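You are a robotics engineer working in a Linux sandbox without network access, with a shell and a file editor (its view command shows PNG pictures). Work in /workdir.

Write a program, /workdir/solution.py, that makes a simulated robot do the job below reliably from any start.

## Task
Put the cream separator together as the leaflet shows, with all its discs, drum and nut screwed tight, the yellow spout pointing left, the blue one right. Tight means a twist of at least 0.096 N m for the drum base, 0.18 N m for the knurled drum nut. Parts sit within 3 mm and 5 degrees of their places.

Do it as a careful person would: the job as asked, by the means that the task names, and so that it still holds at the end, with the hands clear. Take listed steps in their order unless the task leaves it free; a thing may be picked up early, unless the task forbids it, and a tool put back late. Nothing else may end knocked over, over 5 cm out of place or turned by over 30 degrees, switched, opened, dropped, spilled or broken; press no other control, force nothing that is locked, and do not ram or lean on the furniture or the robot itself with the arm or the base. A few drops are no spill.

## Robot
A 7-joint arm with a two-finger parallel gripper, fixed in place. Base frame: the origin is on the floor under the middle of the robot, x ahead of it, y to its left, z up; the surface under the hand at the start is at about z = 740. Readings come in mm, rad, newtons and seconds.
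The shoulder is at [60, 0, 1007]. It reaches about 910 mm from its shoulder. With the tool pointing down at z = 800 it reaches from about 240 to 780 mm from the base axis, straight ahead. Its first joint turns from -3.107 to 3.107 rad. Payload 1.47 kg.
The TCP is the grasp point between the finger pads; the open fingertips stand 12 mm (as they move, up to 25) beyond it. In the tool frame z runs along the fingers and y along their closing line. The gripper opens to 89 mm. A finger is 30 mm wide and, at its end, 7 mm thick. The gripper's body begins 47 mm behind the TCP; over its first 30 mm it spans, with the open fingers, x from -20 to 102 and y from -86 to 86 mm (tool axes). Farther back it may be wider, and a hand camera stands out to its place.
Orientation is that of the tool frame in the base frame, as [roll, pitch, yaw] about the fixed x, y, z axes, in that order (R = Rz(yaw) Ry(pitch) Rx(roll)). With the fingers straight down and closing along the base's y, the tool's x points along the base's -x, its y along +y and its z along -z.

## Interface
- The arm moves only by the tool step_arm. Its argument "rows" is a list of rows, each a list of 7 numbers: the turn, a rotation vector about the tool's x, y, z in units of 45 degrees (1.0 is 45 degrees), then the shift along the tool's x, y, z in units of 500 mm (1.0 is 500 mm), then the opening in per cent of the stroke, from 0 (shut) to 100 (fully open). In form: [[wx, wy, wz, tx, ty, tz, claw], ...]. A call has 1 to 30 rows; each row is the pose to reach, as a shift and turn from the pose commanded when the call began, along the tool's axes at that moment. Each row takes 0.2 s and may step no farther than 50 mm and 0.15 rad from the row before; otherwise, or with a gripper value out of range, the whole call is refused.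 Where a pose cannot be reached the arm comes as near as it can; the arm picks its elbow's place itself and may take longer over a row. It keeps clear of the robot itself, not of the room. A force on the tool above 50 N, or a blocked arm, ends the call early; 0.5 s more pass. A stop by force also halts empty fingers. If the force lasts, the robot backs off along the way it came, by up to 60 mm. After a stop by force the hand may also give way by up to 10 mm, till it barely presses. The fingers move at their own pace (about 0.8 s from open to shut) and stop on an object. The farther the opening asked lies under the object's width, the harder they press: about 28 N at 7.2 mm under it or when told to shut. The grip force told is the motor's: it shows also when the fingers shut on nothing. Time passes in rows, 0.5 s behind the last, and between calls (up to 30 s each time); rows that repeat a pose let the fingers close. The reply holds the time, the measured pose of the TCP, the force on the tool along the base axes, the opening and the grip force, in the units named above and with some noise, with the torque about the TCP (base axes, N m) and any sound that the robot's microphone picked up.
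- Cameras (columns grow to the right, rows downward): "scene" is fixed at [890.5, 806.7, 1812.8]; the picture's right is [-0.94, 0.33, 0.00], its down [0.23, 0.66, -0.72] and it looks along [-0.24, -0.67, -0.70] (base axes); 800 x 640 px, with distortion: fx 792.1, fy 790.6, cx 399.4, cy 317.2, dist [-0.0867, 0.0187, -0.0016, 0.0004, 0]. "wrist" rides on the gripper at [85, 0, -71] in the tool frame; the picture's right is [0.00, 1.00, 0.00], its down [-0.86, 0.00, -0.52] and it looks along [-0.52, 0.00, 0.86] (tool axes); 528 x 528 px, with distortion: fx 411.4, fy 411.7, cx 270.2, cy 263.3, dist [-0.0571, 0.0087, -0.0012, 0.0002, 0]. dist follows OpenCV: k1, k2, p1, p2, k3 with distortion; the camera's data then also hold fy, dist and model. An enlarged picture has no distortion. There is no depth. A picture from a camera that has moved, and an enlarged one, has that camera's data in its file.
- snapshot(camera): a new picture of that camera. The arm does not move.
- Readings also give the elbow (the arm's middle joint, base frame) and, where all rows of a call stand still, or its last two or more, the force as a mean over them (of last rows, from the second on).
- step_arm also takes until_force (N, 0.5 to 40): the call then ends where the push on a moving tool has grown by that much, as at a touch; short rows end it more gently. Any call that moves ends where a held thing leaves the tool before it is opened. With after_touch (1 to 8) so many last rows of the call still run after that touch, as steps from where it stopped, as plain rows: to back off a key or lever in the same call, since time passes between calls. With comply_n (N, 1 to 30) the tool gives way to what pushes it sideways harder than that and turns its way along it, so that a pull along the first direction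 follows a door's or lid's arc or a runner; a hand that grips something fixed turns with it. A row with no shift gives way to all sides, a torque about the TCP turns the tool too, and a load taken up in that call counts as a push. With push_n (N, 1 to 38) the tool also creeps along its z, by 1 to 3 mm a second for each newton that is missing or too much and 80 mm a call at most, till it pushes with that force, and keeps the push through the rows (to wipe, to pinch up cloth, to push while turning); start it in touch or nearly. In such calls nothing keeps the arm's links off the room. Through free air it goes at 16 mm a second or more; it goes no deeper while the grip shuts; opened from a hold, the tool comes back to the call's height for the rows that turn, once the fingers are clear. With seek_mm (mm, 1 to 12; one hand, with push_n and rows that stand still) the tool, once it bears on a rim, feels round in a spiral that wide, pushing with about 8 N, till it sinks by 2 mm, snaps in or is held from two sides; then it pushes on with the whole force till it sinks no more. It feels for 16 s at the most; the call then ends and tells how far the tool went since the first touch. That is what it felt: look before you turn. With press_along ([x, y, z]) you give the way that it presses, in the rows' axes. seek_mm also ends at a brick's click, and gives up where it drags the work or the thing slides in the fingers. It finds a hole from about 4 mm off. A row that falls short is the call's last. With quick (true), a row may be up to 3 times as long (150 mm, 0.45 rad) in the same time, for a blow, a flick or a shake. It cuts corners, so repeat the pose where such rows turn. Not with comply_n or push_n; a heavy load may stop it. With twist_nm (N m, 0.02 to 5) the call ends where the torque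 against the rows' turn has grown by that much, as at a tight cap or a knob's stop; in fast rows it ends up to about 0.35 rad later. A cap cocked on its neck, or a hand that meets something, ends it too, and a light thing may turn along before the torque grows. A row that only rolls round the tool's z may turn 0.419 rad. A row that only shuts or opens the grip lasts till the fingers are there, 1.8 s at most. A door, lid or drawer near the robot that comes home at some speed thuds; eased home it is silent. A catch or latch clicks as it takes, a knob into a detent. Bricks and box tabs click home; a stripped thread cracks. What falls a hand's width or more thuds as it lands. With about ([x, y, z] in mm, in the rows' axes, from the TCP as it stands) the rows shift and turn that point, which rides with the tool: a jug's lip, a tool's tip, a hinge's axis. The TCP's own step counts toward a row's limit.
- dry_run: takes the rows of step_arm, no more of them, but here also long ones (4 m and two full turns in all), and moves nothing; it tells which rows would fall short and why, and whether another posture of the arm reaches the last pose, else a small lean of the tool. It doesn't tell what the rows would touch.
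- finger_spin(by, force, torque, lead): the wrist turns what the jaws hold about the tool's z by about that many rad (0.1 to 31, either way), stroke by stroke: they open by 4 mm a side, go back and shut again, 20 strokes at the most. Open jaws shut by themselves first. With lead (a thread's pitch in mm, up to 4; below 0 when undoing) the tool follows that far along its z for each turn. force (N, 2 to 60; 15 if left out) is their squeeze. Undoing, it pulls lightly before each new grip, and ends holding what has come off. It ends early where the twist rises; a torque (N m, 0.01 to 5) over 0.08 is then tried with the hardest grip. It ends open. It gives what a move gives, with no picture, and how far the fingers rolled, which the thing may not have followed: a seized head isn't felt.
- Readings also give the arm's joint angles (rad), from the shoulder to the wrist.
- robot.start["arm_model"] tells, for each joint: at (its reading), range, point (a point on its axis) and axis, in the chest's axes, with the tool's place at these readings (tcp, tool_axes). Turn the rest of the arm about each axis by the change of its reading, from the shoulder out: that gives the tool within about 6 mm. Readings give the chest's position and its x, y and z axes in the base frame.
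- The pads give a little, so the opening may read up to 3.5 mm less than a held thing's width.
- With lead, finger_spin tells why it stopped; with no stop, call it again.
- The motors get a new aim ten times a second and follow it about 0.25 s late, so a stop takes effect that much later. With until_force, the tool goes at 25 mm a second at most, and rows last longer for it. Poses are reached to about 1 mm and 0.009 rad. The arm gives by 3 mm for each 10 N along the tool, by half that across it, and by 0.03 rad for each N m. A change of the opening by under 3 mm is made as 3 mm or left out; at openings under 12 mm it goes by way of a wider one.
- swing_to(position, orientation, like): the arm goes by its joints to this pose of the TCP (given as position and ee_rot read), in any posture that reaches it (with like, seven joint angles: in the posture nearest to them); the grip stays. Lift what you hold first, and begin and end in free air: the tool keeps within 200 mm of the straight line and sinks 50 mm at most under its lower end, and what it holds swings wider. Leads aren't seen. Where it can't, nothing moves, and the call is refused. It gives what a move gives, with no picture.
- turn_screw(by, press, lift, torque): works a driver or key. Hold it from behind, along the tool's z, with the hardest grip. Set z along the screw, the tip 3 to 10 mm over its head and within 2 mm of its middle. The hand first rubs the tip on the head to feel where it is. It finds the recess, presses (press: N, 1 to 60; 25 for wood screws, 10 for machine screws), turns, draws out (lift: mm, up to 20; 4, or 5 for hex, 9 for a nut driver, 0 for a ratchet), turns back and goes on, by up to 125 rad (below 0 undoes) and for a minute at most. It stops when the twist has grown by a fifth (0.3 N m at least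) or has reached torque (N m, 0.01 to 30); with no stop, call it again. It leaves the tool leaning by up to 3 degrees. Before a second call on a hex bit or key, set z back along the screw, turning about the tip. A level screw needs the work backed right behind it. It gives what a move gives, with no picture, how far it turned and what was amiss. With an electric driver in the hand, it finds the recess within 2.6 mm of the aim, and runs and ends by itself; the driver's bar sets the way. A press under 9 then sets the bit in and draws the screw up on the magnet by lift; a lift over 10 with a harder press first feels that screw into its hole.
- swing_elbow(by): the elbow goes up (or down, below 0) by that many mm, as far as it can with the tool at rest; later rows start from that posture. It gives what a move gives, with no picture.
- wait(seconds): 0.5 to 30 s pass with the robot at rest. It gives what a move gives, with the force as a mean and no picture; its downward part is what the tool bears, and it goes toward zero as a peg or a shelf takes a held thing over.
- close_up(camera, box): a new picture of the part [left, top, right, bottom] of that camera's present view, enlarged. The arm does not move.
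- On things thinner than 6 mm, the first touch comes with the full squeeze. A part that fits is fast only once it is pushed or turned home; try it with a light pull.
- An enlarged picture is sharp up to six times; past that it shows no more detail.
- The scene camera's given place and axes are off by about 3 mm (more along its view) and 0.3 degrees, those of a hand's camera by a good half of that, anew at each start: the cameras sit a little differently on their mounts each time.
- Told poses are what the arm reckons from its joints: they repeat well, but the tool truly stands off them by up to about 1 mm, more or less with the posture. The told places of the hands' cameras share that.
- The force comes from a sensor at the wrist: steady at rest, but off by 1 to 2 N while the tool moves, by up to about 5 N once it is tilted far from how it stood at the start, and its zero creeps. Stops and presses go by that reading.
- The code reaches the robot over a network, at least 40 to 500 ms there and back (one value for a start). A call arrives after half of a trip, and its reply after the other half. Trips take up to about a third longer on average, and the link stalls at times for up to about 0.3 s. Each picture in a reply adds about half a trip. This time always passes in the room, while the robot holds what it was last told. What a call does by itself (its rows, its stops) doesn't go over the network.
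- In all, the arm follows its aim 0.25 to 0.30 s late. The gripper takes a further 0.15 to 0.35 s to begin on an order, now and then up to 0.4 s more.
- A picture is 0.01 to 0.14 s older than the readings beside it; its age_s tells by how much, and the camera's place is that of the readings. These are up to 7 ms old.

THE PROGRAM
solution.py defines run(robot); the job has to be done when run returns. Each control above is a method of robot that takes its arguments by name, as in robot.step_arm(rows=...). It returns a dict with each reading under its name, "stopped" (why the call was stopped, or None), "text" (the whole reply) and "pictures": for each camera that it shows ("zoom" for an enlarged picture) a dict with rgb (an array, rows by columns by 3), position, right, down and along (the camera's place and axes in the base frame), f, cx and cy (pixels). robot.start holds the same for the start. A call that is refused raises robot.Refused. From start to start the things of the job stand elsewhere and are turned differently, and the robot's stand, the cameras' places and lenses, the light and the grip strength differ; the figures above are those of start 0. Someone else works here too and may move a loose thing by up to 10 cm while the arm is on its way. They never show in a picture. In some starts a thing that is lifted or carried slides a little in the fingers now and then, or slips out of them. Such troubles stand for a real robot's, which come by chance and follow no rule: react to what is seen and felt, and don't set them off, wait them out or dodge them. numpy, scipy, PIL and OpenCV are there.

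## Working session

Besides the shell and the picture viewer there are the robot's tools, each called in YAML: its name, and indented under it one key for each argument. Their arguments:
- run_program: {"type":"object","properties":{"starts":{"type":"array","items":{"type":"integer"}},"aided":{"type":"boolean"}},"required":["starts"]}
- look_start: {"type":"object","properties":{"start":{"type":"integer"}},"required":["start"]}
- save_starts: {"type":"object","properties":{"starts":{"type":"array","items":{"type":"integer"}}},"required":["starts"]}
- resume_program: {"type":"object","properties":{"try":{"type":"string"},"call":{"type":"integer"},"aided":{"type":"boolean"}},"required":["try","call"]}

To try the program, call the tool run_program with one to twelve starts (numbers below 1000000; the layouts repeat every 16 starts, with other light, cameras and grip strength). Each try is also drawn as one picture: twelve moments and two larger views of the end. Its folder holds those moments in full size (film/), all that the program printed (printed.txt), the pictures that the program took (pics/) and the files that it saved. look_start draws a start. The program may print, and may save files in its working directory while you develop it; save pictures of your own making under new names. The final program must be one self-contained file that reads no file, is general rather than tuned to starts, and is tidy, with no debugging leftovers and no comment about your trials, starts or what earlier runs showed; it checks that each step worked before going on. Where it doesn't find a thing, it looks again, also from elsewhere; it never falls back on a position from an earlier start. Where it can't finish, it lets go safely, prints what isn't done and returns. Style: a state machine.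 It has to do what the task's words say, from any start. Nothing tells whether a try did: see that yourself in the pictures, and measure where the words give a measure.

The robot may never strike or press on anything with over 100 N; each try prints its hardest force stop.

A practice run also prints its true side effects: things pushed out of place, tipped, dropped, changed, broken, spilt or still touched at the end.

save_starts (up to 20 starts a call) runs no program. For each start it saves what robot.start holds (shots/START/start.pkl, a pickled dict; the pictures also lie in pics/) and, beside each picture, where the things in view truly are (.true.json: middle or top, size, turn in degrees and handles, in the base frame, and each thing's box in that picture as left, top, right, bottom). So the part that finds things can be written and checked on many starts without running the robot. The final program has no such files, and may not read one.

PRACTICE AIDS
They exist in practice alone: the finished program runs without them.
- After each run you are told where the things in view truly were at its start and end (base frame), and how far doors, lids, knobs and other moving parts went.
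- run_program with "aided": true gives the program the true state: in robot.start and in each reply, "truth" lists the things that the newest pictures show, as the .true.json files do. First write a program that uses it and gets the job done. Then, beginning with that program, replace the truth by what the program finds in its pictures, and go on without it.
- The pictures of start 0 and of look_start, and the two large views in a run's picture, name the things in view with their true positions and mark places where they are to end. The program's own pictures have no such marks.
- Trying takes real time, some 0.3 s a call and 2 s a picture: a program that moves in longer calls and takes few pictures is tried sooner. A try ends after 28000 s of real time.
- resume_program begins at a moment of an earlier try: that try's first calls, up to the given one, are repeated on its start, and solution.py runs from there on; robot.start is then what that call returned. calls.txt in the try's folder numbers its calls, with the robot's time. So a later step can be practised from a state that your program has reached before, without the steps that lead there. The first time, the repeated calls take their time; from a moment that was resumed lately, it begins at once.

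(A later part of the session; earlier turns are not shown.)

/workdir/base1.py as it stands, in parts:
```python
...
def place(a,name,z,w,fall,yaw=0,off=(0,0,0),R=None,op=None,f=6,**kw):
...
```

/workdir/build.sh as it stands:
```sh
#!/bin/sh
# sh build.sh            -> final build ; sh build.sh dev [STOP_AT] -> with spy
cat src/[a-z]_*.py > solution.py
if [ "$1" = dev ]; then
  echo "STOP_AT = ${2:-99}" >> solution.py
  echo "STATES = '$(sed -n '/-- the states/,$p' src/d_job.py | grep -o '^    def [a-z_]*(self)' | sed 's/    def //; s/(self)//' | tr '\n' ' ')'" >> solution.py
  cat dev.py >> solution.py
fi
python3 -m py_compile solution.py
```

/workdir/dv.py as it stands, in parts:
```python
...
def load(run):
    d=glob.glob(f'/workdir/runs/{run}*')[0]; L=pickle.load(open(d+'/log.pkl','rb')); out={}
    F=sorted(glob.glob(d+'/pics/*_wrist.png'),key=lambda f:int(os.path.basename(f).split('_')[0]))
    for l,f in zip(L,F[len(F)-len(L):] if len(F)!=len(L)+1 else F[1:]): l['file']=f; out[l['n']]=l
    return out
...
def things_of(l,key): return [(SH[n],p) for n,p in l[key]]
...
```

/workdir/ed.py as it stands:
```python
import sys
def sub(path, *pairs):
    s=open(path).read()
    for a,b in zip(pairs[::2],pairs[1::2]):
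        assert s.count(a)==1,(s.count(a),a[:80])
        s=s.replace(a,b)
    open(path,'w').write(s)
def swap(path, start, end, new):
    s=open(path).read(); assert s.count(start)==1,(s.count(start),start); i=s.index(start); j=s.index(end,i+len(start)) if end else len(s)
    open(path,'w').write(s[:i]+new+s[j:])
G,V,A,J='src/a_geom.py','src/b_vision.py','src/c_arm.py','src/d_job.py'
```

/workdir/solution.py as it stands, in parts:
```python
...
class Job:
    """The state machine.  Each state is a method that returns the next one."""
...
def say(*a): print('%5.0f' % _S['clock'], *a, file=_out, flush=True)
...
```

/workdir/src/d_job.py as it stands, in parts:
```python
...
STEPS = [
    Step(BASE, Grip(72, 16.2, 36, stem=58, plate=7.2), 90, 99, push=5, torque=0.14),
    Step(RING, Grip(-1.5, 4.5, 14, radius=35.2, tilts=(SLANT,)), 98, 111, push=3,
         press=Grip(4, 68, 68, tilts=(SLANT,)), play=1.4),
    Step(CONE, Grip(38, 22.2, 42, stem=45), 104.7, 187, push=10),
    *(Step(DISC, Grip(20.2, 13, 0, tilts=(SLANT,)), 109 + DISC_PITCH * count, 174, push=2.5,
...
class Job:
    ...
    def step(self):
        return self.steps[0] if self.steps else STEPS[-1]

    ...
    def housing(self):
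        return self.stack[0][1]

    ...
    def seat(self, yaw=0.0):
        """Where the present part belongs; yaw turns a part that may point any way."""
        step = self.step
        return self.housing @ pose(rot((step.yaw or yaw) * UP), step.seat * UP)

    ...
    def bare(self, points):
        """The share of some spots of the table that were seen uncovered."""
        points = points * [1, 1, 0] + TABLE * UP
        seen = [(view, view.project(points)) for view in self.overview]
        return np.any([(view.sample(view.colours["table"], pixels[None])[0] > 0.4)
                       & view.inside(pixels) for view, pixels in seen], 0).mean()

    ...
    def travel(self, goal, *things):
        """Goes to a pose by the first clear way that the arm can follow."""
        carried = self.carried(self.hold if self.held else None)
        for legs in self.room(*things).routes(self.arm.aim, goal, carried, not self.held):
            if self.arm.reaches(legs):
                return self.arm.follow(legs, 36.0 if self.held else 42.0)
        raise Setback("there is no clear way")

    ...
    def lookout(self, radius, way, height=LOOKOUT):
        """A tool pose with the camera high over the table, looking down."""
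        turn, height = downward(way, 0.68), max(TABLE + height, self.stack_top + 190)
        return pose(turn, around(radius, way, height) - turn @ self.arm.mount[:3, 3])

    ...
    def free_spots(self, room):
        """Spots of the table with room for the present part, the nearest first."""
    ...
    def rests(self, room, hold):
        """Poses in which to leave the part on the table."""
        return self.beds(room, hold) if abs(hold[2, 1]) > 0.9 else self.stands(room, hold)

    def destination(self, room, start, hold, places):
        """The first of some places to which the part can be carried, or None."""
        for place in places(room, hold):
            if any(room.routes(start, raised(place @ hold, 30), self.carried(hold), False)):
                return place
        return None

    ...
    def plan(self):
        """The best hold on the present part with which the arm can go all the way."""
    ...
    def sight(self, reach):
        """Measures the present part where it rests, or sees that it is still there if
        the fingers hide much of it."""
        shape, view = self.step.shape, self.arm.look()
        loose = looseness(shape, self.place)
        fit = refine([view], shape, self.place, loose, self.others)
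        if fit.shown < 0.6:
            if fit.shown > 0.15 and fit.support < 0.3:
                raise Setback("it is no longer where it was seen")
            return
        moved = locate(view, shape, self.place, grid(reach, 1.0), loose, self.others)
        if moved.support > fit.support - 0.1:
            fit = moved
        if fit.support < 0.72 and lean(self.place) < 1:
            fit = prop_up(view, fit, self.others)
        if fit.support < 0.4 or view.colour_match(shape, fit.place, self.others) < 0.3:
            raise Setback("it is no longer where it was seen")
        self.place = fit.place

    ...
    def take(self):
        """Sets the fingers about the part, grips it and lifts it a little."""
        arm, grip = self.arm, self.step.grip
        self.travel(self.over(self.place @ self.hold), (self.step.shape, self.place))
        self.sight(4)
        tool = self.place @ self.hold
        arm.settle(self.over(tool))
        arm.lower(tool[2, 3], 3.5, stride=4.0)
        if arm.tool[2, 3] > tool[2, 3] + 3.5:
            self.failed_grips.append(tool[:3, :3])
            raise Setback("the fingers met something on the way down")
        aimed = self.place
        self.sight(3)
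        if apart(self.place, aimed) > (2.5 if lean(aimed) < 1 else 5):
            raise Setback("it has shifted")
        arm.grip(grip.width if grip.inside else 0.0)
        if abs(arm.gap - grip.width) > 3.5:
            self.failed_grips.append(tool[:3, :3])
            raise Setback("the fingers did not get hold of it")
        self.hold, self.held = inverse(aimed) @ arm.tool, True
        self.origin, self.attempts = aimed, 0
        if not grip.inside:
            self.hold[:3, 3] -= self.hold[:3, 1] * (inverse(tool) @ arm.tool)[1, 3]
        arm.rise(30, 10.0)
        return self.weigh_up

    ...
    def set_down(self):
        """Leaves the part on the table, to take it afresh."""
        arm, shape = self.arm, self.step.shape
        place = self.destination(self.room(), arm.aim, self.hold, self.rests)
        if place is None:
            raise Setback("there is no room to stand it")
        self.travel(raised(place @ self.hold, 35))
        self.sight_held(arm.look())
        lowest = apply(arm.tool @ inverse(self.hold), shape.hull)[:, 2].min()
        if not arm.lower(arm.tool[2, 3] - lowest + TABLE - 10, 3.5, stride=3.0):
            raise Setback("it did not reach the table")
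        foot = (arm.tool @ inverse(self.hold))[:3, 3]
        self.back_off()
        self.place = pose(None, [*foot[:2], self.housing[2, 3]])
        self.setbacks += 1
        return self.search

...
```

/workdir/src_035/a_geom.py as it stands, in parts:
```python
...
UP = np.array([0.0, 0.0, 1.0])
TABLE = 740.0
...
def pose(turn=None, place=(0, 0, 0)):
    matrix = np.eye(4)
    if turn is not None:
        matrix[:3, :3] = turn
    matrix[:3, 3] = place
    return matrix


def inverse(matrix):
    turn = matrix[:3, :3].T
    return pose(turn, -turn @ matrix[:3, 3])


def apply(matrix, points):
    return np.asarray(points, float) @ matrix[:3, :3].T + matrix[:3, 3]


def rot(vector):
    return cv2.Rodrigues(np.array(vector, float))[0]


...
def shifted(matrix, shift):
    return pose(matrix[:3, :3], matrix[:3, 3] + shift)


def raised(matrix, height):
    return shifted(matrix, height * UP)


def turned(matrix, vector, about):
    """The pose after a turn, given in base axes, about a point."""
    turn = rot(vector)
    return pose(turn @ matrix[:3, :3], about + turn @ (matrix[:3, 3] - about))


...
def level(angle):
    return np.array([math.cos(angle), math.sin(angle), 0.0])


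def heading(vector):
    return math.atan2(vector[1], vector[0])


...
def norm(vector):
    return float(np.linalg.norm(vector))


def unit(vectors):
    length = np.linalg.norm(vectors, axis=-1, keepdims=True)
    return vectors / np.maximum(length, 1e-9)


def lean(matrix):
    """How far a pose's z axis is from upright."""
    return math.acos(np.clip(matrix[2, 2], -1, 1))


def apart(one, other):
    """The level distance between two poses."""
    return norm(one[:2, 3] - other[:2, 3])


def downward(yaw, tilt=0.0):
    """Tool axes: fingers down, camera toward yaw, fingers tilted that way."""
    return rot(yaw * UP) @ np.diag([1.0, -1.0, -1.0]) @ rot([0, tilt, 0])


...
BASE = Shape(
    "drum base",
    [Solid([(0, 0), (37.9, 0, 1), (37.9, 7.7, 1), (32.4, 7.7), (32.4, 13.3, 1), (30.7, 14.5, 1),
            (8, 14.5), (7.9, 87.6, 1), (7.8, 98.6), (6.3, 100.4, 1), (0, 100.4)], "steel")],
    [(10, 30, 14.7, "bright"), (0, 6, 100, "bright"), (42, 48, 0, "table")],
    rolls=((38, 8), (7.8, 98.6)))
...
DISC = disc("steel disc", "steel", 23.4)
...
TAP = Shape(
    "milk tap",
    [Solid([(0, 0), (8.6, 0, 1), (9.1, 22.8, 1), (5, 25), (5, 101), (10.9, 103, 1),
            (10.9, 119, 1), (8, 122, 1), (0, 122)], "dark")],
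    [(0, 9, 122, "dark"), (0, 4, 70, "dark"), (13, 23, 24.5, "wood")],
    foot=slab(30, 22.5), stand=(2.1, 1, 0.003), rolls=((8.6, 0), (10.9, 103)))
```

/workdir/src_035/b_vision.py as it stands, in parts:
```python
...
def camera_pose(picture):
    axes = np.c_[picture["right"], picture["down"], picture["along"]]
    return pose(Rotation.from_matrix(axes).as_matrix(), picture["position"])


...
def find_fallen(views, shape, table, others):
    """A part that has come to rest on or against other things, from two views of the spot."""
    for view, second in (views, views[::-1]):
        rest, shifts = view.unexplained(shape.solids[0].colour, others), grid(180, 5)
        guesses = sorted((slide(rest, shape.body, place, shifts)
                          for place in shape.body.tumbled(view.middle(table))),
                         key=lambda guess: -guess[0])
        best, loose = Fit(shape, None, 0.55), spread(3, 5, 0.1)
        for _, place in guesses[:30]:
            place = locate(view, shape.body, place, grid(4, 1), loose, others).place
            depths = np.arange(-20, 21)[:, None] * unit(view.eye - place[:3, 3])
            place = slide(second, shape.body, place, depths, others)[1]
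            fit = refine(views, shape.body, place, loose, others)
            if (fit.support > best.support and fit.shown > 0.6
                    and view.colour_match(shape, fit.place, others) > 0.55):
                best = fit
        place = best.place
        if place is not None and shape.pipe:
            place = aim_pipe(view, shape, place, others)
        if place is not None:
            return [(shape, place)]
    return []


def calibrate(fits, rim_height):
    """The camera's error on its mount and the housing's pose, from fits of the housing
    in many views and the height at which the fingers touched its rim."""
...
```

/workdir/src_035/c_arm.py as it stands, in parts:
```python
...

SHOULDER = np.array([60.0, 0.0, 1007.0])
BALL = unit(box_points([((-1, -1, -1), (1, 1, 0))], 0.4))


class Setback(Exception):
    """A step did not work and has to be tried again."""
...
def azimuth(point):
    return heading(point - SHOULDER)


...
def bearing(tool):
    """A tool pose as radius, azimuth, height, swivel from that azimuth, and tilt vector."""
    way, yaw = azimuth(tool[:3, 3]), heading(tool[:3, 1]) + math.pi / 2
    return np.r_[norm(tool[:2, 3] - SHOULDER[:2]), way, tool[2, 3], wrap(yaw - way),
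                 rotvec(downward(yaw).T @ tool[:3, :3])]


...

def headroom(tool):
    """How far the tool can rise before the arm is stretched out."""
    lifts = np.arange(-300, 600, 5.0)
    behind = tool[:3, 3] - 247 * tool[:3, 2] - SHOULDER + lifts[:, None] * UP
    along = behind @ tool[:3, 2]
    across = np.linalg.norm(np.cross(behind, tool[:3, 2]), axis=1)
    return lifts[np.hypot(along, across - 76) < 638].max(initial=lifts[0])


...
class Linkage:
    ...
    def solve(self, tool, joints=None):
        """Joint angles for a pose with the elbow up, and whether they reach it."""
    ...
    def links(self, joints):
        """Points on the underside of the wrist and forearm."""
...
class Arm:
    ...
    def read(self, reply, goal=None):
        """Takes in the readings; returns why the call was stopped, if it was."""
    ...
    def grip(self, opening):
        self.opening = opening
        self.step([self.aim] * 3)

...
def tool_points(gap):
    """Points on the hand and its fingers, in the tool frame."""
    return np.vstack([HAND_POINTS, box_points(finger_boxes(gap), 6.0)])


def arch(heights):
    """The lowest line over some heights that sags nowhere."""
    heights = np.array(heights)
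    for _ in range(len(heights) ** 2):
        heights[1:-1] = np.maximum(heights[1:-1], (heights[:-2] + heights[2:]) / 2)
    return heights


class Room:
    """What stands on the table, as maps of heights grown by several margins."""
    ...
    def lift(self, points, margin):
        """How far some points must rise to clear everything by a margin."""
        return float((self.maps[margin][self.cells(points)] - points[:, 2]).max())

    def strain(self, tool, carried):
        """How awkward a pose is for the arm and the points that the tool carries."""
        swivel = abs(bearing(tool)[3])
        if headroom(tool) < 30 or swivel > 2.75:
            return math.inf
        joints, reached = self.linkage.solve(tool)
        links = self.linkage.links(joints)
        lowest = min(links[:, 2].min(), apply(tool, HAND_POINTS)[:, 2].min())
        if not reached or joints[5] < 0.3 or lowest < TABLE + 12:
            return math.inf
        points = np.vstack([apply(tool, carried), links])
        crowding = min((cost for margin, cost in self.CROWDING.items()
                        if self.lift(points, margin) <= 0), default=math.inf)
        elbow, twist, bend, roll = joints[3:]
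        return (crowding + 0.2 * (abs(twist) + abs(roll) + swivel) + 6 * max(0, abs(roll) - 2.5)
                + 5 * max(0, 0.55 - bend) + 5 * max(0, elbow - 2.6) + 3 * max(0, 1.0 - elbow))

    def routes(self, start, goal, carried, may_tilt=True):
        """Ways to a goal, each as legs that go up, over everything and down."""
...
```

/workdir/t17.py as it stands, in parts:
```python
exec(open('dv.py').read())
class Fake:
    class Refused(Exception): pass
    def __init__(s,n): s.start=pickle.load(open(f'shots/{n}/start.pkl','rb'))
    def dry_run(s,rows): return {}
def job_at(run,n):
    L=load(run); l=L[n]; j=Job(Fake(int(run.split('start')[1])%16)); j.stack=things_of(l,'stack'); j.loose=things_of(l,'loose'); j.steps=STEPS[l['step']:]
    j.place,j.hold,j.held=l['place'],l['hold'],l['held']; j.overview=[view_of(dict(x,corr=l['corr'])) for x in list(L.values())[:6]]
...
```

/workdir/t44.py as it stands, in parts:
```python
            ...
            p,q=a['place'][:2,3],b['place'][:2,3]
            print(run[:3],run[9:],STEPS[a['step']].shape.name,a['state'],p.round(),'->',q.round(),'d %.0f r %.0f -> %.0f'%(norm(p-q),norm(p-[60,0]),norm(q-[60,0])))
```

```bash
cd /workdir && cat > t52.py <<'EOF'
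exec(open('t17.py').read())
j,v=job_at('036_start72',108)
j.origin=j.place; j.arm.opening=0
print('place',j.place[:3,3],'tool',v.tool[:3,3],bearing(v.tool), 'lean hold',lean(j.hold))
d=json.load(open('runs/035_start72/pics/166_wrist.json')); T=camera_pose(d)@inverse(j.arm.mount); print('035 tool',T[:3,3],bearing(T))
room=j.room()
t=time.time(); sp=j.free_spots(room); print(len(sp),time.time()-t); 
for s in sp: print(s, bearing(pose(downward(0),s))[:2])
carried=tool_points(36); hold=j.hold
tipping = unit(np.cross(hold[:3, 2], -UP))
for askew in (0,.25,.5):
    for s in sp:
        row=[]
        for yaw in np.radians(np.arange(0,360,30)):
            p=pose(rot(yaw*UP)@rot(askew*tipping), s+38*math.sin(askew)*UP)
            c=room.strain(p@hold,carried)
            if c<math.inf:
                ok=[any(room.routes(st,raised(p@hold,30),j.carried(hold),False)) for st in (v.tool,T)]
                row.append('%d:%.1f%s%s'%(math.degrees(yaw),c,'+' if ok[0] else '-','+' if ok[1] else '-'))
        print(askew,s[:2],' '.join(row))
EOF
python3 t52.py
```

```text
place [577.29 434.05 776.23] tool [520.9 481.3 802.9] [666.39   0.81 802.9   -1.51  -0.     0.79  -0.  ] lean hold 2.0450226680095964
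035 tool [513.85 475.99 772.98] [657.68   0.81 772.98  -1.76  -0.     0.79  -0.  ]
12 0.030200719833374023
[553.54 453.12 739.92] [670.     0.74]
[515.75 491.11 739.92] [670.     0.82]
[524.42 255.36 739.92] [530.    0.5]
[718.85 121.75 739.92] [670.     0.18]
[383.75 145.64 739.92] [355.     0.42]
[327.19 176.1  739.92] [320.     0.58]
[340.41 154.18 739.92] [320.    0.5]
[726.47  68.71 739.92] [670.    0.1]
[ 617.8  -221.03  739.92] [600.    -0.38]
[ 320.95 -185.22  739.92] [320.    -0.62]
[ 598.36 -264.9   739.92] [600.    -0.46]
[ 338.16 -321.33  739.92] [425.    -0.86]
0 [553.54 453.12] 
0 [515.75 491.11] 
0 [524.42 255.36] 
0 [718.85 121.75] 
0 [383.75 145.64] 
0 [327.19 176.1 ] 
0 [340.41 154.18] 
0 [726.47  68.71] 
0 [ 617.8  -221.03] 
0 [ 320.95 -185.22] 
0 [ 598.36 -264.9 ] 
0 [ 338.16 -321.33] 
0.25 [553.54 453.12] 0:1.0+- 90:0.9+- 119:4.8+- 330:0.8+-
0.25 [515.75 491.11] 0:0.9+- 90:1.0+- 119:0.8+- 330:0.8+-
0.25 [524.42 255.36] 0:10.5+- 59:2.9+- 150:1.9+- 270:0.5+- 300:0.6+- 330:0.8+-
0.25 [718.85 121.75] 59:1.4+- 90:1.2+- 330:10.0+-
0.25 [383.75 145.64] 0:2.9+- 119:2.1+- 210:0.5+- 239:0.2+- 300:1.1+- 330:1.6+-
0.25 [327.19 176.1 ] 0:3.0+- 59:3.4+- 119:9.6+- 150:0.9+- 180:0.2+- 210:0.0+- 239:4.2+- 270:0.4+- 300:0.6+- 330:1.7+-
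0.25 [340.41 154.18] 0:3.3+- 59:3.1+- 119:9.6+- 150:9.4+- 180:4.2+- 210:0.0+- 239:9.2+- 270:4.4+- 300:0.6+- 330:1.9+-
0.25 [726.47  68.71] 59:2.4+- 90:2.2+- 300:1.3+-
0.25 [ 617.8  -221.03] 29:0.9+- 59:2.2+- 239:2.1+- 270:1.3+- 300:2.5+-
0.25 [ 320.95 -185.22] 0:3.0+- 29:1.6+- 59:0.5+- 90:0.4+- 119:0.2+- 150:0.0+- 180:0.7+- 210:0.9+- 239:0.6+- 270:2.1+- 300:3.6+-
0.25 [ 598.36 -264.9 ] 0:2.5+- 29:9.9+- 239:1.1+- 270:9.8+- 300:1.9+-
0.25 [ 338.16 -321.33] 0:0.9+- 29:0.7+- 59:0.5+- 90:0.3+- 180:0.3+- 210:0.5+- 239:0.7+- 270:1.1+-
0.5 [553.54 453.12] 0:1.0+- 90:1.0+- 119:1.3+- 300:1.1+- 330:0.8+-
0.5 [515.75 491.11] 0:1.0+- 90:1.0+- 119:0.8+- 150:1.2+- 330:0.8+-
0.5 [524.42 255.36] 150:0.4+- 180:4.2+- 210:4.0+- 239:0.2+- 270:0.5+- 300:0.7+- 330:0.9+-
0.5 [718.85 121.75] 59:0.9+- 90:0.7+- 330:1.7+-
0.5 [383.75 145.64] 59:4.6+- 90:2.7+- 119:0.6+- 210:0.0+- 239:0.3+- 270:0.5+- 300:0.7+- 330:1.6+-
0.5 [327.19 176.1 ] 90:3.6+- 119:1.5+- 150:0.4+- 180:0.2+- 210:0.0+- 239:0.2+- 270:0.4+- 300:0.7+- 330:1.9+-
0.5 [340.41 154.18] 90:3.5+- 119:2.3+- 150:0.9+- 180:0.2+- 210:0.0+- 239:0.2+- 270:0.4+- 300:0.9+- 330:2.0+-
0.5 [726.47  68.71] 59:0.9+- 90:0.7+- 270:4.7+- 300:0.8+- 330:10.5+-
0.5 [ 617.8  -221.03] 29:0.9+- 59:0.7+- 210:0.4+- 239:0.6+- 270:0.8+- 300:1.6+-
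0.5 [ 320.95 -185.22] 0:3.8+- 29:1.8+- 59:0.6+- 90:0.4+- 119:0.2+- 150:0.0+- 180:0.2+- 210:0.5+- 239:1.1+- 270:2.2+-
0.5 [ 598.36 -264.9 ] 29:2.4+- 59:1.2+- 210:0.4+- 239:0.6+- 270:0.8+- 300:2.0+-
0.5 [ 338.16 -321.33] 0:1.1+- 29:0.7+- 59:0.5+- 90:0.3+- 119:0.1+- 150:0.1+- 180:0.4+- 210:0.6+- 239:0.8+- 270:1.7+-
```

```bash
cd /workdir && cat > t53.py <<'EOF'
exec(open('t17.py').read())
j,v=job_at('036_start72',108)
j.origin=j.place; j.arm.opening=0
room=j.room(); hold=j.hold
for k in (162,166,169,173,176,180,183,186):
    d=json.load(open('runs/035_start72/pics/%03d_wrist.json'%k)); T=camera_pose(d)@inverse(j.arm.mount)
    q=j.arm.linkage.solve(T)
    print(k,T[:3,3],bearing(T),'headroom',headroom(T),q, j.destination(room,T,hold,j.rests) is not None)
print(v.tool[:3,3], headroom(v.tool), j.arm.linkage.solve(v.tool), j.arm.joints)
d=json.load(open('runs/035_start72/pics/169_wrist.json')); T=camera_pose(d)@inverse(j.arm.mount)
_o=Room.overhead
def overhead(self, poses, floors, carried):
    joints, wanted, needed = None, [], []
    for tool, floor in zip(poses, floors):
        joints = self.linkage.solve(tool, joints)[0]
        points = np.vstack([apply(tool, carried), self.linkage.links(joints)])
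        lowest = points[:, 2].min()
        wanted.append(max(0, self.lift(points, 26), floor - lowest))
        needed.append(max(self.lift(points, 9), TABLE - lowest))
    heights = np.array([tool[2, 3] for tool in poses])
    lifts = np.minimum(arch(heights + wanted) - heights, [headroom(tool) for tool in poses])
    poses2, joints, bends = [raised(tool, lift) for tool, lift in zip(poses, lifts)], None, []
    for tool in poses2:
        joints = self.linkage.solve(tool, joints)[0]
        bends.append(joints[5])
    print('  short',(np.array(needed)-lifts).max().round(),'bends',np.round(bends[::3],2), min(bends))
    return _o(self,poses,floors,carried)
Room.overhead=overhead
for p in itertools.islice(j.rests(room,hold),4):
    print(p[:3,3],bearing(p@hold)); print(any(room.routes(T,raised(p@hold,30),j.carried(hold),False)))
EOF
python3 t53.py
```

```text
162 [513.92 475.98 772.98] [657.73   0.81 772.98  -1.76  -0.     0.79  -0.  ] headroom -300.0 (array([ 1.06,  1.29, -0.01,  0.68, -0.69,  1.57,  2.15]), True) False
166 [513.85 475.99 772.98] [657.68   0.81 772.98  -1.76  -0.     0.79  -0.  ] headroom -300.0 (array([ 1.06,  1.29, -0.01,  0.68, -0.69,  1.57,  2.15]), True) False
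169 [513.85 475.99 772.98] [657.68   0.81 772.98  -1.76  -0.     0.79  -0.  ] headroom -300.0 (array([ 1.06,  1.29, -0.01,  0.68, -0.69,  1.57,  2.15]), True) False
173 [513.85 475.99 772.98] [657.68   0.81 772.98  -1.76  -0.     0.79  -0.  ] headroom -300.0 (array([ 1.06,  1.29, -0.01,  0.68, -0.69,  1.57,  2.15]), True) False
176 [514.15 475.73 773.09] [657.7    0.81 773.09  -1.75   0.01   0.79   0.  ] headroom 80.0 (array([ 1.06,  1.26, -0.01,  0.74, -0.69,  1.54,  2.16]), True) True
180 [514.04 475.81 773.09] [657.68   0.81 773.09  -1.75   0.01   0.79   0.  ] headroom 80.0 (array([ 1.06,  1.26, -0.01,  0.74, -0.69,  1.54,  2.16]), True) True
183 [514.04 475.9  773.09] [657.75   0.81 773.09  -1.75   0.01   0.79   0.  ] headroom 75.0 (array([ 1.06,  1.26, -0.01,  0.73, -0.69,  1.54,  2.16]), True) True
186 [513.77 476.06 773.08] [657.68   0.81 773.08  -1.76  -0.     0.79  -0.  ] headroom -300.0 (array([ 1.06,  1.29, -0.01,  0.68, -0.69,  1.57,  2.15]), True) False
[520.9 481.3 802.9] 235.0 (array([ 1.05,  1.01, -0.01,  1.12, -0.8 ,  1.3 ,  2.08]), True) [ 1.11  1.01 -0.11  1.12 -0.72  1.27  2.06]
[553.54 453.12 749.3 ] [669.65   0.74 822.97   1.87  -0.    -0.85   0.  ]
  short 304.0 bends [1.26 1.39 1.14 0.98 0.94 1.02 1.2  1.44 1.54 1.3  1.19 1.4  1.21 1.62 1.19] 0.9364363157205803
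  short 301.0 bends [1.26 1.57 1.42 1.17 0.96 0.83 0.8  0.89 1.05 1.23 1.4  1.53 1.59 1.58 1.49 1.36 1.2  1.16 1.13] 0.7976219010943146
False
[515.75 491.11 749.3 ] [669.73   0.82 822.97   1.79  -0.    -0.85   0.  ]
  short 305.0 bends [1.26 1.39 1.14 0.99 0.95 1.04 1.23 1.5  1.53 1.11 1.37 1.21 1.37 1.55 1.15] 0.9490507923532516
  short 301.0 bends [1.26 1.57 1.42 1.17 0.96 0.83 0.82 0.91 1.08 1.27 1.43 1.56 1.62 1.6  1.51 1.37 1.27 1.22] 0.8072804450499145
False
[553.54 453.12 749.3 ] [669.22   0.74 822.97  -2.31  -0.    -0.85   0.  ]
  short 301.0 bends [1.26 1.58 1.58 1.4  1.16 0.89 0.71] 0.7062674742554034
  short 301.0 bends [1.26 1.57 1.49 1.38 1.24 1.09 0.93 0.81 0.78 0.74] 0.7223670732434829
False
[515.75 491.11 749.3 ] [669.66   0.82 822.97  -1.87  -0.    -0.85   0.  ]
  short 301.0 bends [1.26 1.61 1.46 1.33 1.16] 1.138166766138817
  short 301.0 bends [1.26 1.58 1.46 1.28 1.15 1.11 1.17 1.2  1.16] 1.1100053384865791
False
```

```bash
cd /workdir && python3 - <<'EOF'
from ed import *
sub(A, '''def headroom(tool):
    """How far the tool can rise before the arm is stretched out."""
    lifts = np.arange(-300, 600, 5.0)
    behind = tool[:3, 3] - 247 * tool[:3, 2] - SHOULDER + lifts[:, None] * UP
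    along = behind @ tool[:3, 2]
    across = np.linalg.norm(np.cross(behind, tool[:3, 2]), axis=1)
    return lifts[np.hypot(along, across - 76) < 638].max(initial=lifts[0])
''', '''def stretch(tool, lifts=0.0):
    """How far the wrist is from the shoulder, with the tool raised by some heights."""
    behind = tool[:3, 3] - 247 * tool[:3, 2] - SHOULDER + np.multiply.outer(lifts, UP)
    along = behind @ tool[:3, 2]
    across = np.linalg.norm(np.cross(behind, tool[:3, 2]), axis=-1)
    return np.hypot(along, across - 76)


def headroom(tool):
    """How far the tool can rise before the arm is stretched out.  The last of the
    arm's length is used only where the tool could not rise otherwise."""
    lifts = np.arange(-300, 600, 5.0)
    lengths = stretch(tool, lifts)
    most = np.clip(lengths.min() + 4, EASY_STRETCH, FULL_STRETCH)
    return lifts[lengths < most].max(initial=lifts[0])
''',
'''SHOULDER = np.array([60.0, 0.0, 1007.0])
''', '''SHOULDER = np.array([60.0, 0.0, 1007.0])
EASY_STRETCH, FULL_STRETCH = 638.0, 645.0
''',
'''        swivel = abs(bearing(tool)[3])
        if headroom(tool) < 30 or swivel > 2.75:
            return math.inf
''', '''        swivel, spare = abs(bearing(tool)[3]), FULL_STRETCH - stretch(tool)
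        if headroom(tool) < 30 or spare < 4 or swivel > 2.75:
            return math.inf
''',
'''                + 5 * max(0, 0.55 - bend) + 5 * max(0, elbow - 2.6) + 3 * max(0, 1.0 - elbow))
''', '''                + 5 * max(0, 0.55 - bend) + 5 * max(0, elbow - 2.6) + 3 * max(0, 1.0 - elbow)
                + 0.2 * max(0, 16 - spare))
''')
sub(J, '''        if place is None:
            raise Setback("there is no room to stand it")
        self.travel(raised(place @ self.hold, 35))
''', '''        if place is not None:
            self.travel(raised(place @ self.hold, 35))
        elif apart(arm.tool @ inverse(self.hold), self.origin) < 25:
            self.failed_grips.append(arm.tool[:3, :3])
        else:
            raise Setback("there is no room to stand it")
''')
EOF
python3 t53.py 2>&1 | cut -c1-200 | head -14; cat t15.py; ls runs | grep "^03[12]" | tr '\n' ' '; nproc
```

```text
162 [513.92 475.98 772.98] [657.73   0.81 772.98  -1.76  -0.     0.79  -0.  ] headroom 115.0 (array([ 1.06,  1.29, -0.01,  0.68, -0.69,  1.57,  2.15]), True) True
166 [513.85 475.99 772.98] [657.68   0.81 772.98  -1.76  -0.     0.79  -0.  ] headroom 115.0 (array([ 1.06,  1.29, -0.01,  0.68, -0.69,  1.57,  2.15]), True) True
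169 [513.85 475.99 772.98] [657.68   0.81 772.98  -1.76  -0.     0.79  -0.  ] headroom 115.0 (array([ 1.06,  1.29, -0.01,  0.68, -0.69,  1.57,  2.15]), True) True
173 [513.85 475.99 772.98] [657.68   0.81 772.98  -1.76  -0.     0.79  -0.  ] headroom 115.0 (array([ 1.06,  1.29, -0.01,  0.68, -0.69,  1.57,  2.15]), True) True
176 [514.15 475.73 773.09] [657.7    0.81 773.09  -1.75   0.01   0.79   0.  ] headroom 115.0 (array([ 1.06,  1.26, -0.01,  0.74, -0.69,  1.54,  2.16]), True) True
180 [514.04 475.81 773.09] [657.68   0.81 773.09  -1.75   0.01   0.79   0.  ] headroom 115.0 (array([ 1.06,  1.26, -0.01,  0.74, -0.69,  1.54,  2.16]), True) True
183 [514.04 475.9  773.09] [657.75   0.81 773.09  -1.75   0.01   0.79   0.  ] headroom 115.0 (array([ 1.06,  1.26, -0.01,  0.73, -0.69,  1.54,  2.16]), True) True
186 [513.77 476.06 773.08] [657.68   0.81 773.08  -1.76  -0.     0.79  -0.  ] headroom 115.0 (array([ 1.06,  1.29, -0.01,  0.68, -0.69,  1.57,  2.15]), True) True
[520.9 481.3 802.9] 235.0 (array([ 1.05,  1.01, -0.01,  1.12, -0.8 ,  1.3 ,  2.08]), True) [ 1.11  1.01 -0.11  1.12 -0.72  1.27  2.06]
[553.54 453.12 749.3 ] [669.65   0.74 822.97   1.87  -0.    -0.85   0.  ]
  short 303.0 bends [1.73 1.4  1.15 0.99 0.94 1.02 1.2  1.44 1.54 1.56 1.4  1.25 1.55 1.63 1.2 ] 0.9409518120036594
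  short -31.0 bends [1.73 1.58 1.43 1.18 0.97 0.83 0.81 0.89 1.05 1.23 1.4  1.53 1.59 1.58 1.5  1.37 1.2  1.17 1.14] 0.7989517180645704
True
[515.75 491.11 749.3 ] [669.73   0.82 822.97   1.79  -0.    -0.85   0.  ]
exec(open('dv.py').read())
class Fake:
    class Refused(Exception): pass
    def __init__(s,n): s.start=pickle.load(open(f'shots/{n}/start.pkl','rb'))
    def dry_run(s,rows): return {}
for n in [int(a) for a in sys.argv[1:]]:
    L=pickle.load(open(f'runs/017_start{n}/log.pkl','rb')); M=mount_of(L[0])
    j=Job(Fake(n)); j.overview=[View(l['pic'],camera_pose(l['pic'])@inverse(M),M,pose(),l['gap']) for l in L]
    place=detect(j.overview,{HOUSING:1},740,[])[0][1]; way=azimuth(place[:3,3]); yaw=way+wrap(4*(heading(place[:3,0])-way))/4
    j.stack=[(HOUSING,pose(rot(yaw*UP),place[:3,3]))]; t0=time.time(); j.take_stock(j.overview); print(n,'stock',len(j.loose),'%.0f s'%(time.time()-t0),'back',(inverse(j.housing)@j.backdrop)[0,3])
    T={t['name']+str(round(t['centre'][0]/20)):t for l in L for t in l['truth']}.values(); print([(t['name'][:5],round(min(norm(true_xy(t)-p[:2,3]) for s,p in j.loose if s is NAMES[t['name']]),1),*[round(math.degrees(wrap(heading(p[:3,0])-math.radians(t['yaw'])))) for s,p in j.loose if s is NAMES[t['name']] and s.pipe]) for t in T if 'spout' in t['name']])
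    j.arm.tool=j.arm.aim=j.lookout(400,way); j.arm.joints=np.ones(7); o=[]
    while len(j.steps)>19-int(os.environ.get("K",19)):
        j.choose(); j.arm.opening=j.step.grip.opening; t0=time.time()
        try:
            h=j.plan(); b=bearing(j.place@h); room=j.room()
            g=j.destination(room,raised(j.place@h,30),h,j.seats if j.seatable(h) else j.stands); c=bearing(g@h)
            o.append('%s r%.0f s%.1f t%.1f c%.1f>s%.1f t%.1f%s(%.0fs)'%(j.step.shape.name.split()[-1],b[0],b[3],b[5],j.grasp_cost(room,h,j.carried()),c[3],c[5],'' if j.seatable(h) else ' r%.0f lean%.2f'%(c[0],lean(g)),time.time()-t0))
        except Setback as e: o.append('%s FAIL r%.0f'%(j.step.shape.name,bearing(j.place)[0]))
        cp=j.check_poses(); o[-1]+=' chk%d %.1f'%(len(cp),bearing(cp[0])[5]); j.stack.append((j.step.shape,j.seat())); j.steps.pop(0)
    print('; '.join(o))
031_start47 031_start48 031_start49 031_start50 031_start51 031_start52 031_start53 031_start54 031_start55 031_start56 031_start57 031_start58 032_start59 032_start60 032_start61 032_start62 032_start63 032_start64 032_start65 032_start66 032_start67 032_start68 032_start69 032_start70 2
```

```bash
cd /workdir && cat > t54.py <<'EOF'
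# planner trial: the present part at random places within 10 cm
exec(open('t17.py').read())
rng=np.random.default_rng(int(sys.argv[1])); GAP=float(sys.argv[2])
for run in sys.argv[3:]:
    L=load(run); seen=set(); out=[]; t0=time.time(); n_ok=0
    first=min(n for n,l in L.items() if l['state']=='approach')
    j,v=job_at(run,first); j.origin=None; base=j.place
    j.loose=[(BASE,base)]+j.loose
    while j.steps:
        sh=j.step.shape
        opts=sorted([t for t in j.loose if t[0] is sh],key=lambda t:apart(t[1],j.housing))
        if not opts: out.append(sh.name+' missing'); j.stack.append((sh,j.seat())); j.steps.pop(0); continue
        thing=opts[0]; j.loose=[t for t in j.loose if t is not thing]
        room=j.room(); others=np.vstack([apply(p,s.cloud)[::7] for s,p in j.others])[:,:2]
        from scipy.spatial import cKDTree; tree=cKDTree(others)
        for rep in range(1 if sh is DISC else 2):
            for k in range(200):
                p=shifted(turned(thing[1],rng.uniform(-.5,.5)*UP,thing[1][:3,3]),rng.uniform(50,100)*level(rng.uniform(0,6.28)))
                if lean(p)<1: p=pose(rot(heading(p[:3,0])*UP),[*p[:2,3],j.housing[2,3]+(2.1 if sh is TAP else 0)])
                pts=apply(p,sh.cloud[::7]); gap=tree.query(pts[:,:2])[0].min()
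                if gap>GAP and j.bare(apply(p,sh.hull[::5]))>0.6 and all(apart(p,q)>s.radius for s,q in j.others): break
            else: continue
            j.place=p; j.arm.opening=j.step.grip.opening; j.arm.tool=j.arm.aim=j.lookout(400,azimuth(j.housing[:3,3]))
            try: h=j.plan(); n_ok+=1
            except Setback: out.append('%s r%.0f gap%.0f at%s'%(sh.name,bearing(p)[0],gap,p[:2,3].round())); pickle.dump((run,len(j.steps),p,[(s.name,q) for s,q in j.loose]),open('/tmp/fail_%s_%d_%d.pkl'%(run,len(j.steps),rep),'wb'))
        j.stack.append((sh,j.seat())); j.steps.pop(0)
    print(run,'ok',n_ok,'%.0f s'%(time.time()-t0),out,flush=True)
EOF
export OMP_NUM_THREADS=1 OPENBLAS_NUM_THREADS=1
(timeout 560 python3 t54.py 1 10 031_start48 031_start49 031_start50 031_start51 031_start52 031_start53 031_start54 031_start55 > /tmp/a.txt 2>&1 &
timeout 560 python3 t54.py 2 10 031_start56 031_start57 031_start58 032_start59 032_start60 032_start61 032_start62 032_start63 > /tmp/b.txt 2>&1; wait); cat /tmp/a.txt /tmp/b.txt
```

```text
031_start48 ok 30 19 s ['brass disc r810 gap17 at[ 863. -112.]']
031_start49 ok 29 12 s ['milk tap r887 gap373 at[ 658. -655.]', 'milk tap r890 gap361 at[ 680. -639.]']
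031_start50 ok 31 13 s []
031_start51 ok 31 14 s []
031_start52 ok 31 14 s []
031_start53 ok 31 14 s []
031_start54 ok 31 16 s []
031_start55 ok 31 14 s []
031_start56 ok 31 17 s []
031_start57 ok 31 13 s []
031_start58 ok 31 13 s []
032_start59 ok 31 12 s []
032_start60 ok 31 14 s []
032_start61 ok 31 15 s []
032_start62 ok 31 14 s []
032_start63 ok 31 15 s []
```

```bash
cd /workdir && export OMP_NUM_THREADS=1 OPENBLAS_NUM_THREADS=1; R="031_start48 031_start49 031_start50 031_start51 031_start52 031_start53 031_start54 031_start55 031_start56 031_start57 031_start58 032_start59 032_start60 032_start61 032_start62 032_start63"
(timeout 570 python3 t54.py 3 4 $R $R > /tmp/a.txt 2>&1 &
timeout 570 python3 t54.py 4 4 $R $R > /tmp/b.txt 2>&1; wait); cat /tmp/a.txt /tmp/b.txt | grep -v '\[\]$'; cat /tmp/a.txt /tmp/b.txt | wc -l
```

```text
031_start49 ok 30 13 s ['milk tap r890 gap357 at[ 684. -635.]']
031_start50 ok 30 20 s ['steel disc r878 gap204 at[656. 644.]']
031_start56 ok 29 15 s ['brass disc r795 gap8 at[724. 438.]', 'brass disc r806 gap5 at[738. 437.]']
031_start49 ok 30 12 s ['float r865 gap139 at[ 532. -725.]']
031_start48 ok 30 14 s ['brass disc r832 gap20 at[ 882. -123.]']
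031_start55 ok 30 13 s ['steel disc r863 gap217 at[592. 680.]']
64
```

```bash
cd /workdir && cat > t55.py <<'EOF'
# where did moved parts end up?
exec(open('dv.py').read())
from scipy.spatial import cKDTree
for d in sorted(glob.glob('runs/02[5-9]*/log.pkl')+glob.glob('runs/03*/log.pkl')):
    run=d.split('/')[1]; txt=open(d.replace('log.pkl','out.txt')).read()
    if 'no longer' not in txt and 'has shifted' not in txt: continue
    L=pickle.load(open(d,'rb'))
    for a,b in zip(L,L[1:]):
        if a['state'] in('approach','take') and b['state']=='search' and not a['held']:
            c=next((x for x in L if x['n']>b['n'] and x['state']=='approach'),None)
            if c is None: continue
            sh=STEPS[a['step']].shape; oth=things_of(c,'stack')+things_of(c,'loose')
            cand=[c['place']]+[p for s,p in things_of(c,'loose') if s is sh and all(apart(p,q)>15 for _,q in things_of(a,'loose'))]
            p=min(cand,key=lambda p:apart(p,a['place'])); oth=[t for t in oth if t[1] is not p]+([(sh,c['place'])] if p is not c['place'] else [])
            tree=cKDTree(np.vstack([apply(q,s.cloud)[::5] for s,q in oth])[:,:2])
            print(run,sh.name,'moved %.0f'%apart(p,a['place']),'r %.0f -> %.0f'%(bearing(a['place'])[0],bearing(p)[0]),'gap %.0f'%tree.query(apply(p,sh.cloud[::5])[:,:2])[0].min())
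EOF
python3 t55.py
```

```text
025_start17 steel disc moved 89 r 543 -> 468 gap 57
025_start24 drum base moved 3 r 683 -> 679 gap 16
025_start24 steel disc moved 53 r 621 -> 576 gap 15
025_start28 yellow spout moved 82 r 656 -> 690 gap 72
025_start31 float moved 87 r 362 -> 445 gap 216
028_start33 disc cone moved 87 r 354 -> 376 gap 28
028_start36 rubber ring moved 32 r 349 -> 380 gap 20
028_start39 drum base moved 66 r 354 -> 420 gap 16
028_start46 rubber ring moved 5 r 366 -> 365 gap 34
028_start46 steel disc moved 60 r 316 -> 369 gap 44
029_start3 disc cone moved 1 r 340 -> 340 gap 58
029_start3 disc cone moved 2 r 338 -> 340 gap 58
029_start5 drum base moved 64 r 289 -> 277 gap 11
029_start5 steel disc moved 446 r 608 -> 330 gap 68
029_start6 disc cone moved 55 r 227 -> 261 gap 10
029_start9 bowl moved 2 r 815 -> 814 gap 83
030_start41 disc cone moved 29 r 515 -> 507 gap 0
030_start41 disc cone moved 16 r 507 -> 505 gap 0
030_start41 disc cone moved 503 r 505 -> 286 gap 103
030_start41 disc cone moved 55 r 286 -> 247 gap 121
030_start42 float chamber moved 1 r 551 -> 551 gap 34
030_start42 float chamber moved 1 r 551 -> 552 gap 35
030_start42 float chamber moved 1 r 550 -> 551 gap 35
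030_start43 drum cover moved 25 r 781 -> 757 gap 122
030_start43 drum cover moved 12 r 758 -> 769 gap 120
030_start43 drum cover moved 10 r 760 -> 770 gap 120
030_start43 drum cover moved 9 r 760 -> 769 gap 117
030_start43 drum cover moved 9 r 760 -> 769 gap 118
030_start43 drum cover moved 23 r 760 -> 782 gap 115
030_start45 drum base moved 56 r 531 -> 507 gap 34
031_start48 disc cone moved 71 r 323 -> 341 gap 30
031_start50 float moved 96 r 491 -> 548 gap 177
031_start51 steel disc moved 82 r 485 -> 409 gap 41
031_start53 steel disc moved 83 r 465 -> 382 gap 15
031_start56 steel disc moved 99 r 573 -> 567 gap 101
031_start57 steel disc moved 96 r 521 -> 435 gap 52
032_start62 steel disc moved 65 r 424 -> 489 gap 100
032_start65 drum base moved 31 r 353 -> 379 gap 17
032_start70 disc cone moved 88 r 227 -> 304 gap 16
034_start4 drum base moved 69 r 669 -> 685 gap 70
034_start67 drum base moved 116 r 470 -> 563 gap 19
034_start9 drum base moved 59 r 391 -> 444 gap 10
```

```bash
cd /workdir && cat > noroom.py <<'EOF'


# ---- DEV: the first try to leave the part on the table finds no place
_dest = Job.destination; _count = []
def _my_dest(self, room, start, hold, places):
    if self.held and places == self.rests and not _count:
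        _count.append(1); say('   NO PLACE'); return None
    return _dest(self, room, start, hold, places)
Job.destination = _my_dest
EOF
sh build.sh dev 1 && cat noroom.py >> solution.py && python3 -m py_compile solution.py
```

```text
(no output)
```

run_program:
  starts: [72,2,6,13]
  aided: true

```text
start 72: the program ran to its end; ended at 466 s after 229 calls; force stops 0; side effects: none; picture: runs/037_start72/film.png
truly, at the start (base frame, mm): rubber ring middle [376.0, -73.0, 752.0], turned -92.0 degrees; disc cone middle [369.0, 250.0, 773.0], turned 3.0 degrees; separator disc middle [369.0, 356.0, 752.0], turned -90.0 degrees; separator disc middle [346.0, 486.0, 752.0], turned -128.0 degrees; separator disc middle [343.0, 634.0, 752.0], turned -126.0 degrees; separator disc middle [452.0, 323.0, 752.0], turned -82.0 degrees; separator disc middle [451.0, 419.0, 752.0], turned -95.0 degrees; separator disc middle [478.0, 577.0, 752.0], turned 27.0 degrees; separator disc middle [581.0, 338.0, 752.0], turned -71.0 degrees; brass disc middle [648.0, 468.0, 758.0], turned 56.0 degrees; drum cover middle [357.0, 38.0, 778.0], turned -27.0 degrees; milk spout middle [524.0, -172.0, 764.0], turned -89.0 degrees; cream spout middle [709.0, -137.0, 760.0], turned -104.0 degrees; float chamber middle [423.0, -422.0, 767.0], turned 167.0 degrees; float middle [400.0, -242.0, 754.0], turned -177.0 degrees; separator bowl middle [742.0, 300.0, 791.0], turned -92.0 degrees
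truly, at the end (base frame, mm): rubber ring middle [376.0, -73.0, 752.0], turned -92.0 degrees; disc cone middle [369.0, 250.0, 773.0], turned 3.0 degrees; separator disc middle [369.0, 356.0, 752.0], turned -90.0 degrees; separator disc middle [346.0, 486.0, 752.0], turned -128.0 degrees; separator disc middle [343.0, 634.0, 752.0], turned -126.0 degrees; separator disc middle [452.0, 323.0, 752.0], turned -82.0 degrees; separator disc middle [451.0, 419.0, 752.0], turned -95.0 degrees; separator disc middle [478.0, 577.0, 752.0], turned 27.0 degrees; separator disc middle [581.0, 338.0, 752.0], turned -71.0 degrees; brass disc middle [648.0, 468.0, 758.0], turned 56.0 degrees; drum cover middle [357.0, 38.0, 778.0], turned -27.0 degrees; milk spout middle [524.0, -172.0, 764.0], turned -89.0 degrees; cream spout middle [709.0, -137.0, 760.0], turned -104.0 degrees; float chamber middle [423.0, -422.0, 767.0], turned 167.0 degrees; float middle [400.0, -242.0, 754.0], turned -177.0 degrees; separator bowl middle [742.0, 300.0, 791.0], turned -92.0 degrees
drum base: it is no longer where it was seen
drum base: it is no longer where it was seen

start 2: the program ran to its end; ended at 360 s after 164 calls; force stops 0; side effects: none; picture: runs/037_start2/film.png
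truly, at the start (base frame, mm): rubber ring middle [425.0, -114.0, 752.0], turned -95.0 degrees; disc cone middle [546.0, 159.0, 773.0], turned -58.0 degrees; separator disc middle [422.0, 308.0, 752.0], turned 21.0 degrees; separator disc middle [428.0, 417.0, 752.0], turned -15.0 degrees; separator disc middle [405.0, 533.0, 752.0], turned 69.0 degrees; separator disc middle [516.0, 319.0, 752.0], turned -82.0 degrees; separator disc middle [556.0, 439.0, 752.0], turned -112.0 degrees; separator disc middle [594.0, 590.0, 752.0], turned 59.0 degrees; separator disc middle [640.0, 193.0, 752.0], turned 1.0 degrees; brass disc middle [656.0, 379.0, 758.0], turned -161.0 degrees; drum cover middle [426.0, -13.0, 778.0], turned 13.0 degrees; milk spout middle [588.0, -162.0, 764.0], turned -95.0 degrees; cream spout middle [769.0, -204.0, 760.0], turned -95.0 degrees; float chamber middle [460.0, -462.0, 767.0], turned -170.0 degrees; float middle [432.0, -321.0, 754.0], turned -108.0 degrees; separator bowl middle [844.0, 309.0, 791.0], turned -171.0 degrees
truly, at the end (base frame, mm): rubber ring middle [425.0, -114.0, 752.0], turned -95.0 degrees; disc cone middle [546.0, 159.0, 773.0], turned -58.0 degrees; separator disc middle [422.0, 308.0, 752.0], turned 21.0 degrees; separator disc middle [428.0, 417.0, 752.0], turned -15.0 degrees; separator disc middle [405.0, 533.0, 752.0], turned 69.0 degrees; separator disc middle [516.0, 319.0, 752.0], turned -82.0 degrees; separator disc middle [556.0, 439.0, 752.0], turned -112.0 degrees; separator disc middle [594.0, 590.0, 752.0], turned 59.0 degrees; separator disc middle [640.0, 193.0, 752.0], turned 1.0 degrees; brass disc middle [656.0, 379.0, 758.0], turned -161.0 degrees; drum cover middle [426.0, -13.0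, 778.0], turned 13.0 degrees; milk spout middle [588.0, -162.0, 764.0], turned -95.0 degrees; cream spout middle [769.0, -204.0, 760.0], turned -95.0 degrees; float chamber middle [460.0, -462.0, 767.0], turned -170.0 degrees; float middle [432.0, -321.0, 754.0], turned -108.0 degrees; separator bowl middle [844.0, 309.0, 791.0], turned -171.0 degrees

start 6: the program ran to its end; ended at 337 s after 162 calls; force stops 0; side effects: none; picture: runs/037_start6/film.png
truly, at the start (base frame, mm): rubber ring middle [341.0, -167.0, 752.0], turned -91.0 degrees; disc cone middle [283.0, 39.0, 773.0], turned -101.0 degrees; separator disc middle [314.0, 157.0, 752.0], turned -51.0 degrees; separator disc middle [303.0, 288.0, 752.0], turned -11.0 degrees; separator disc middle [305.0, 389.0, 752.0], turned -80.0 degrees; separator disc middle [418.0, 257.0, 752.0], turned -82.0 degrees; separator disc middle [417.0, 351.0, 752.0], turned 26.0 degrees; separator disc middle [467.0, 464.0, 752.0], turned -122.0 degrees; separator disc middle [596.0, 132.0, 752.0], turned -116.0 degrees; brass disc middle [553.0, 357.0, 758.0], turned 28.0 degrees; drum cover middle [326.0, -71.0, 778.0], turned -84.0 degrees; milk spout middle [473.0, -223.0, 764.0], turned -95.0 degrees; cream spout middle [653.0, -319.0, 760.0], turned -94.0 degrees; float chamber middle [425.0, -459.0, 767.0], turned -154.0 degrees; float middle [265.0, -427.0, 754.0], turned 150.0 degrees; separator bowl middle [794.0, 174.0, 791.0], turned -144.0 degrees
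truly, at the end (base frame, mm): rubber ring middle [341.0, -167.0, 752.0], turned -91.0 degrees; disc cone middle [283.0, 39.0, 773.0], turned -101.0 degrees; separator disc middle [314.0, 157.0, 752.0], turned -51.0 degrees; separator disc middle [303.0, 288.0, 752.0], turned -11.0 degrees; separator disc middle [305.0, 389.0, 752.0], turned -80.0 degrees; separator disc middle [418.0, 257.0, 752.0], turned -82.0 degrees; separator disc middle [417.0, 351.0, 752.0], turned 26.0 degrees; separator disc middle [467.0, 464.0, 752.0], turned -122.0 degrees; separator disc middle [596.0, 132.0, 752.0], turned -116.0 degrees; brass disc middle [553.0, 357.0, 758.0], turned 28.0 degrees; drum cover middle [326.0, -71.0, 778.0], turned -84.0 degrees; milk spout middle [473.0, -223.0, 764.0], turned -95.0 degrees; cream spout middle [653.0, -319.0, 760.0], turned -94.0 degrees; float chamber middle [425.0, -459.0, 767.0], turned -154.0 degrees; separator bowl middle [794.0, 174.0, 791.0], turned -144.0 degrees; milk tap middle [548.0, -455.0, 805.0], turned -90.0 degrees

start 13: the program ran to its end; ended at 339 s after 157 calls; force stops 0; side effects: none; picture: runs/037_start13/film.png
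truly, at the start (base frame, mm): rubber ring middle [292.0, -167.0, 747.0], turned -95.0 degrees; disc cone middle [528.0, 115.0, 773.0], turned -76.0 degrees; separator disc middle [312.0, 161.0, 752.0], turned -30.0 degrees; separator disc middle [319.0, 349.0, 752.0], turned -173.0 degrees; separator disc middle [300.0, 487.0, 752.0], turned 43.0 degrees; separator disc middle [415.0, 237.0, 752.0], turned -61.0 degrees; separator disc middle [490.0, 366.0, 752.0], turned -1.0 degrees; separator disc middle [474.0, 454.0, 752.0], turned -105.0 degrees; separator disc middle [606.0, 281.0, 752.0], turned -9.0 degrees; brass disc middle [582.0, 431.0, 758.0], turned -128.0 degrees; drum cover middle [291.0, -63.0, 778.0], turned -90.0 degrees; milk spout middle [504.0, -255.0, 764.0], turned 75.0 degrees; cream spout middle [685.0, -188.0, 760.0], turned -90.0 degrees; float chamber middle [431.0, -477.0, 767.0], turned 99.0 degrees; float middle [280.0, -473.0, 754.0], turned -70.0 degrees; separator bowl middle [791.0, 266.0, 791.0], turned -163.0 degrees
truly, at the end (base frame, mm): rubber ring middle [292.0, -167.0, 747.0], turned -95.0 degrees; disc cone middle [528.0, 115.0, 773.0], turned -76.0 degrees; separator disc middle [312.0, 161.0, 752.0], turned -30.0 degrees; separator disc middle [319.0, 349.0, 752.0], turned -173.0 degrees; separator disc middle [300.0, 487.0, 752.0], turned 43.0 degrees; separator disc middle [415.0, 237.0, 752.0], turned -61.0 degrees; separator disc middle [490.0, 366.0, 752.0], turned -1.0 degrees; separator disc middle [474.0, 454.0, 752.0], turned -105.0 degrees; separator disc middle [606.0, 281.0, 752.0], turned -9.0 degrees; brass disc middle [582.0, 431.0, 758.0], turned -128.0 degrees; drum cover middle [291.0,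 -63.0, 778.0], turned -90.0 degrees; milk spout middle [504.0, -255.0, 764.0], turned 75.0 degrees; cream spout middle [685.0, -188.0, 760.0], turned -90.0 degrees; float chamber middle [431.0, -477.0, 767.0], turned 99.0 degrees; float middle [280.0, -473.0, 754.0], turned -70.0 degrees; separator bowl middle [791.0, 266.0, 791.0], turned -163.0 degrees
```

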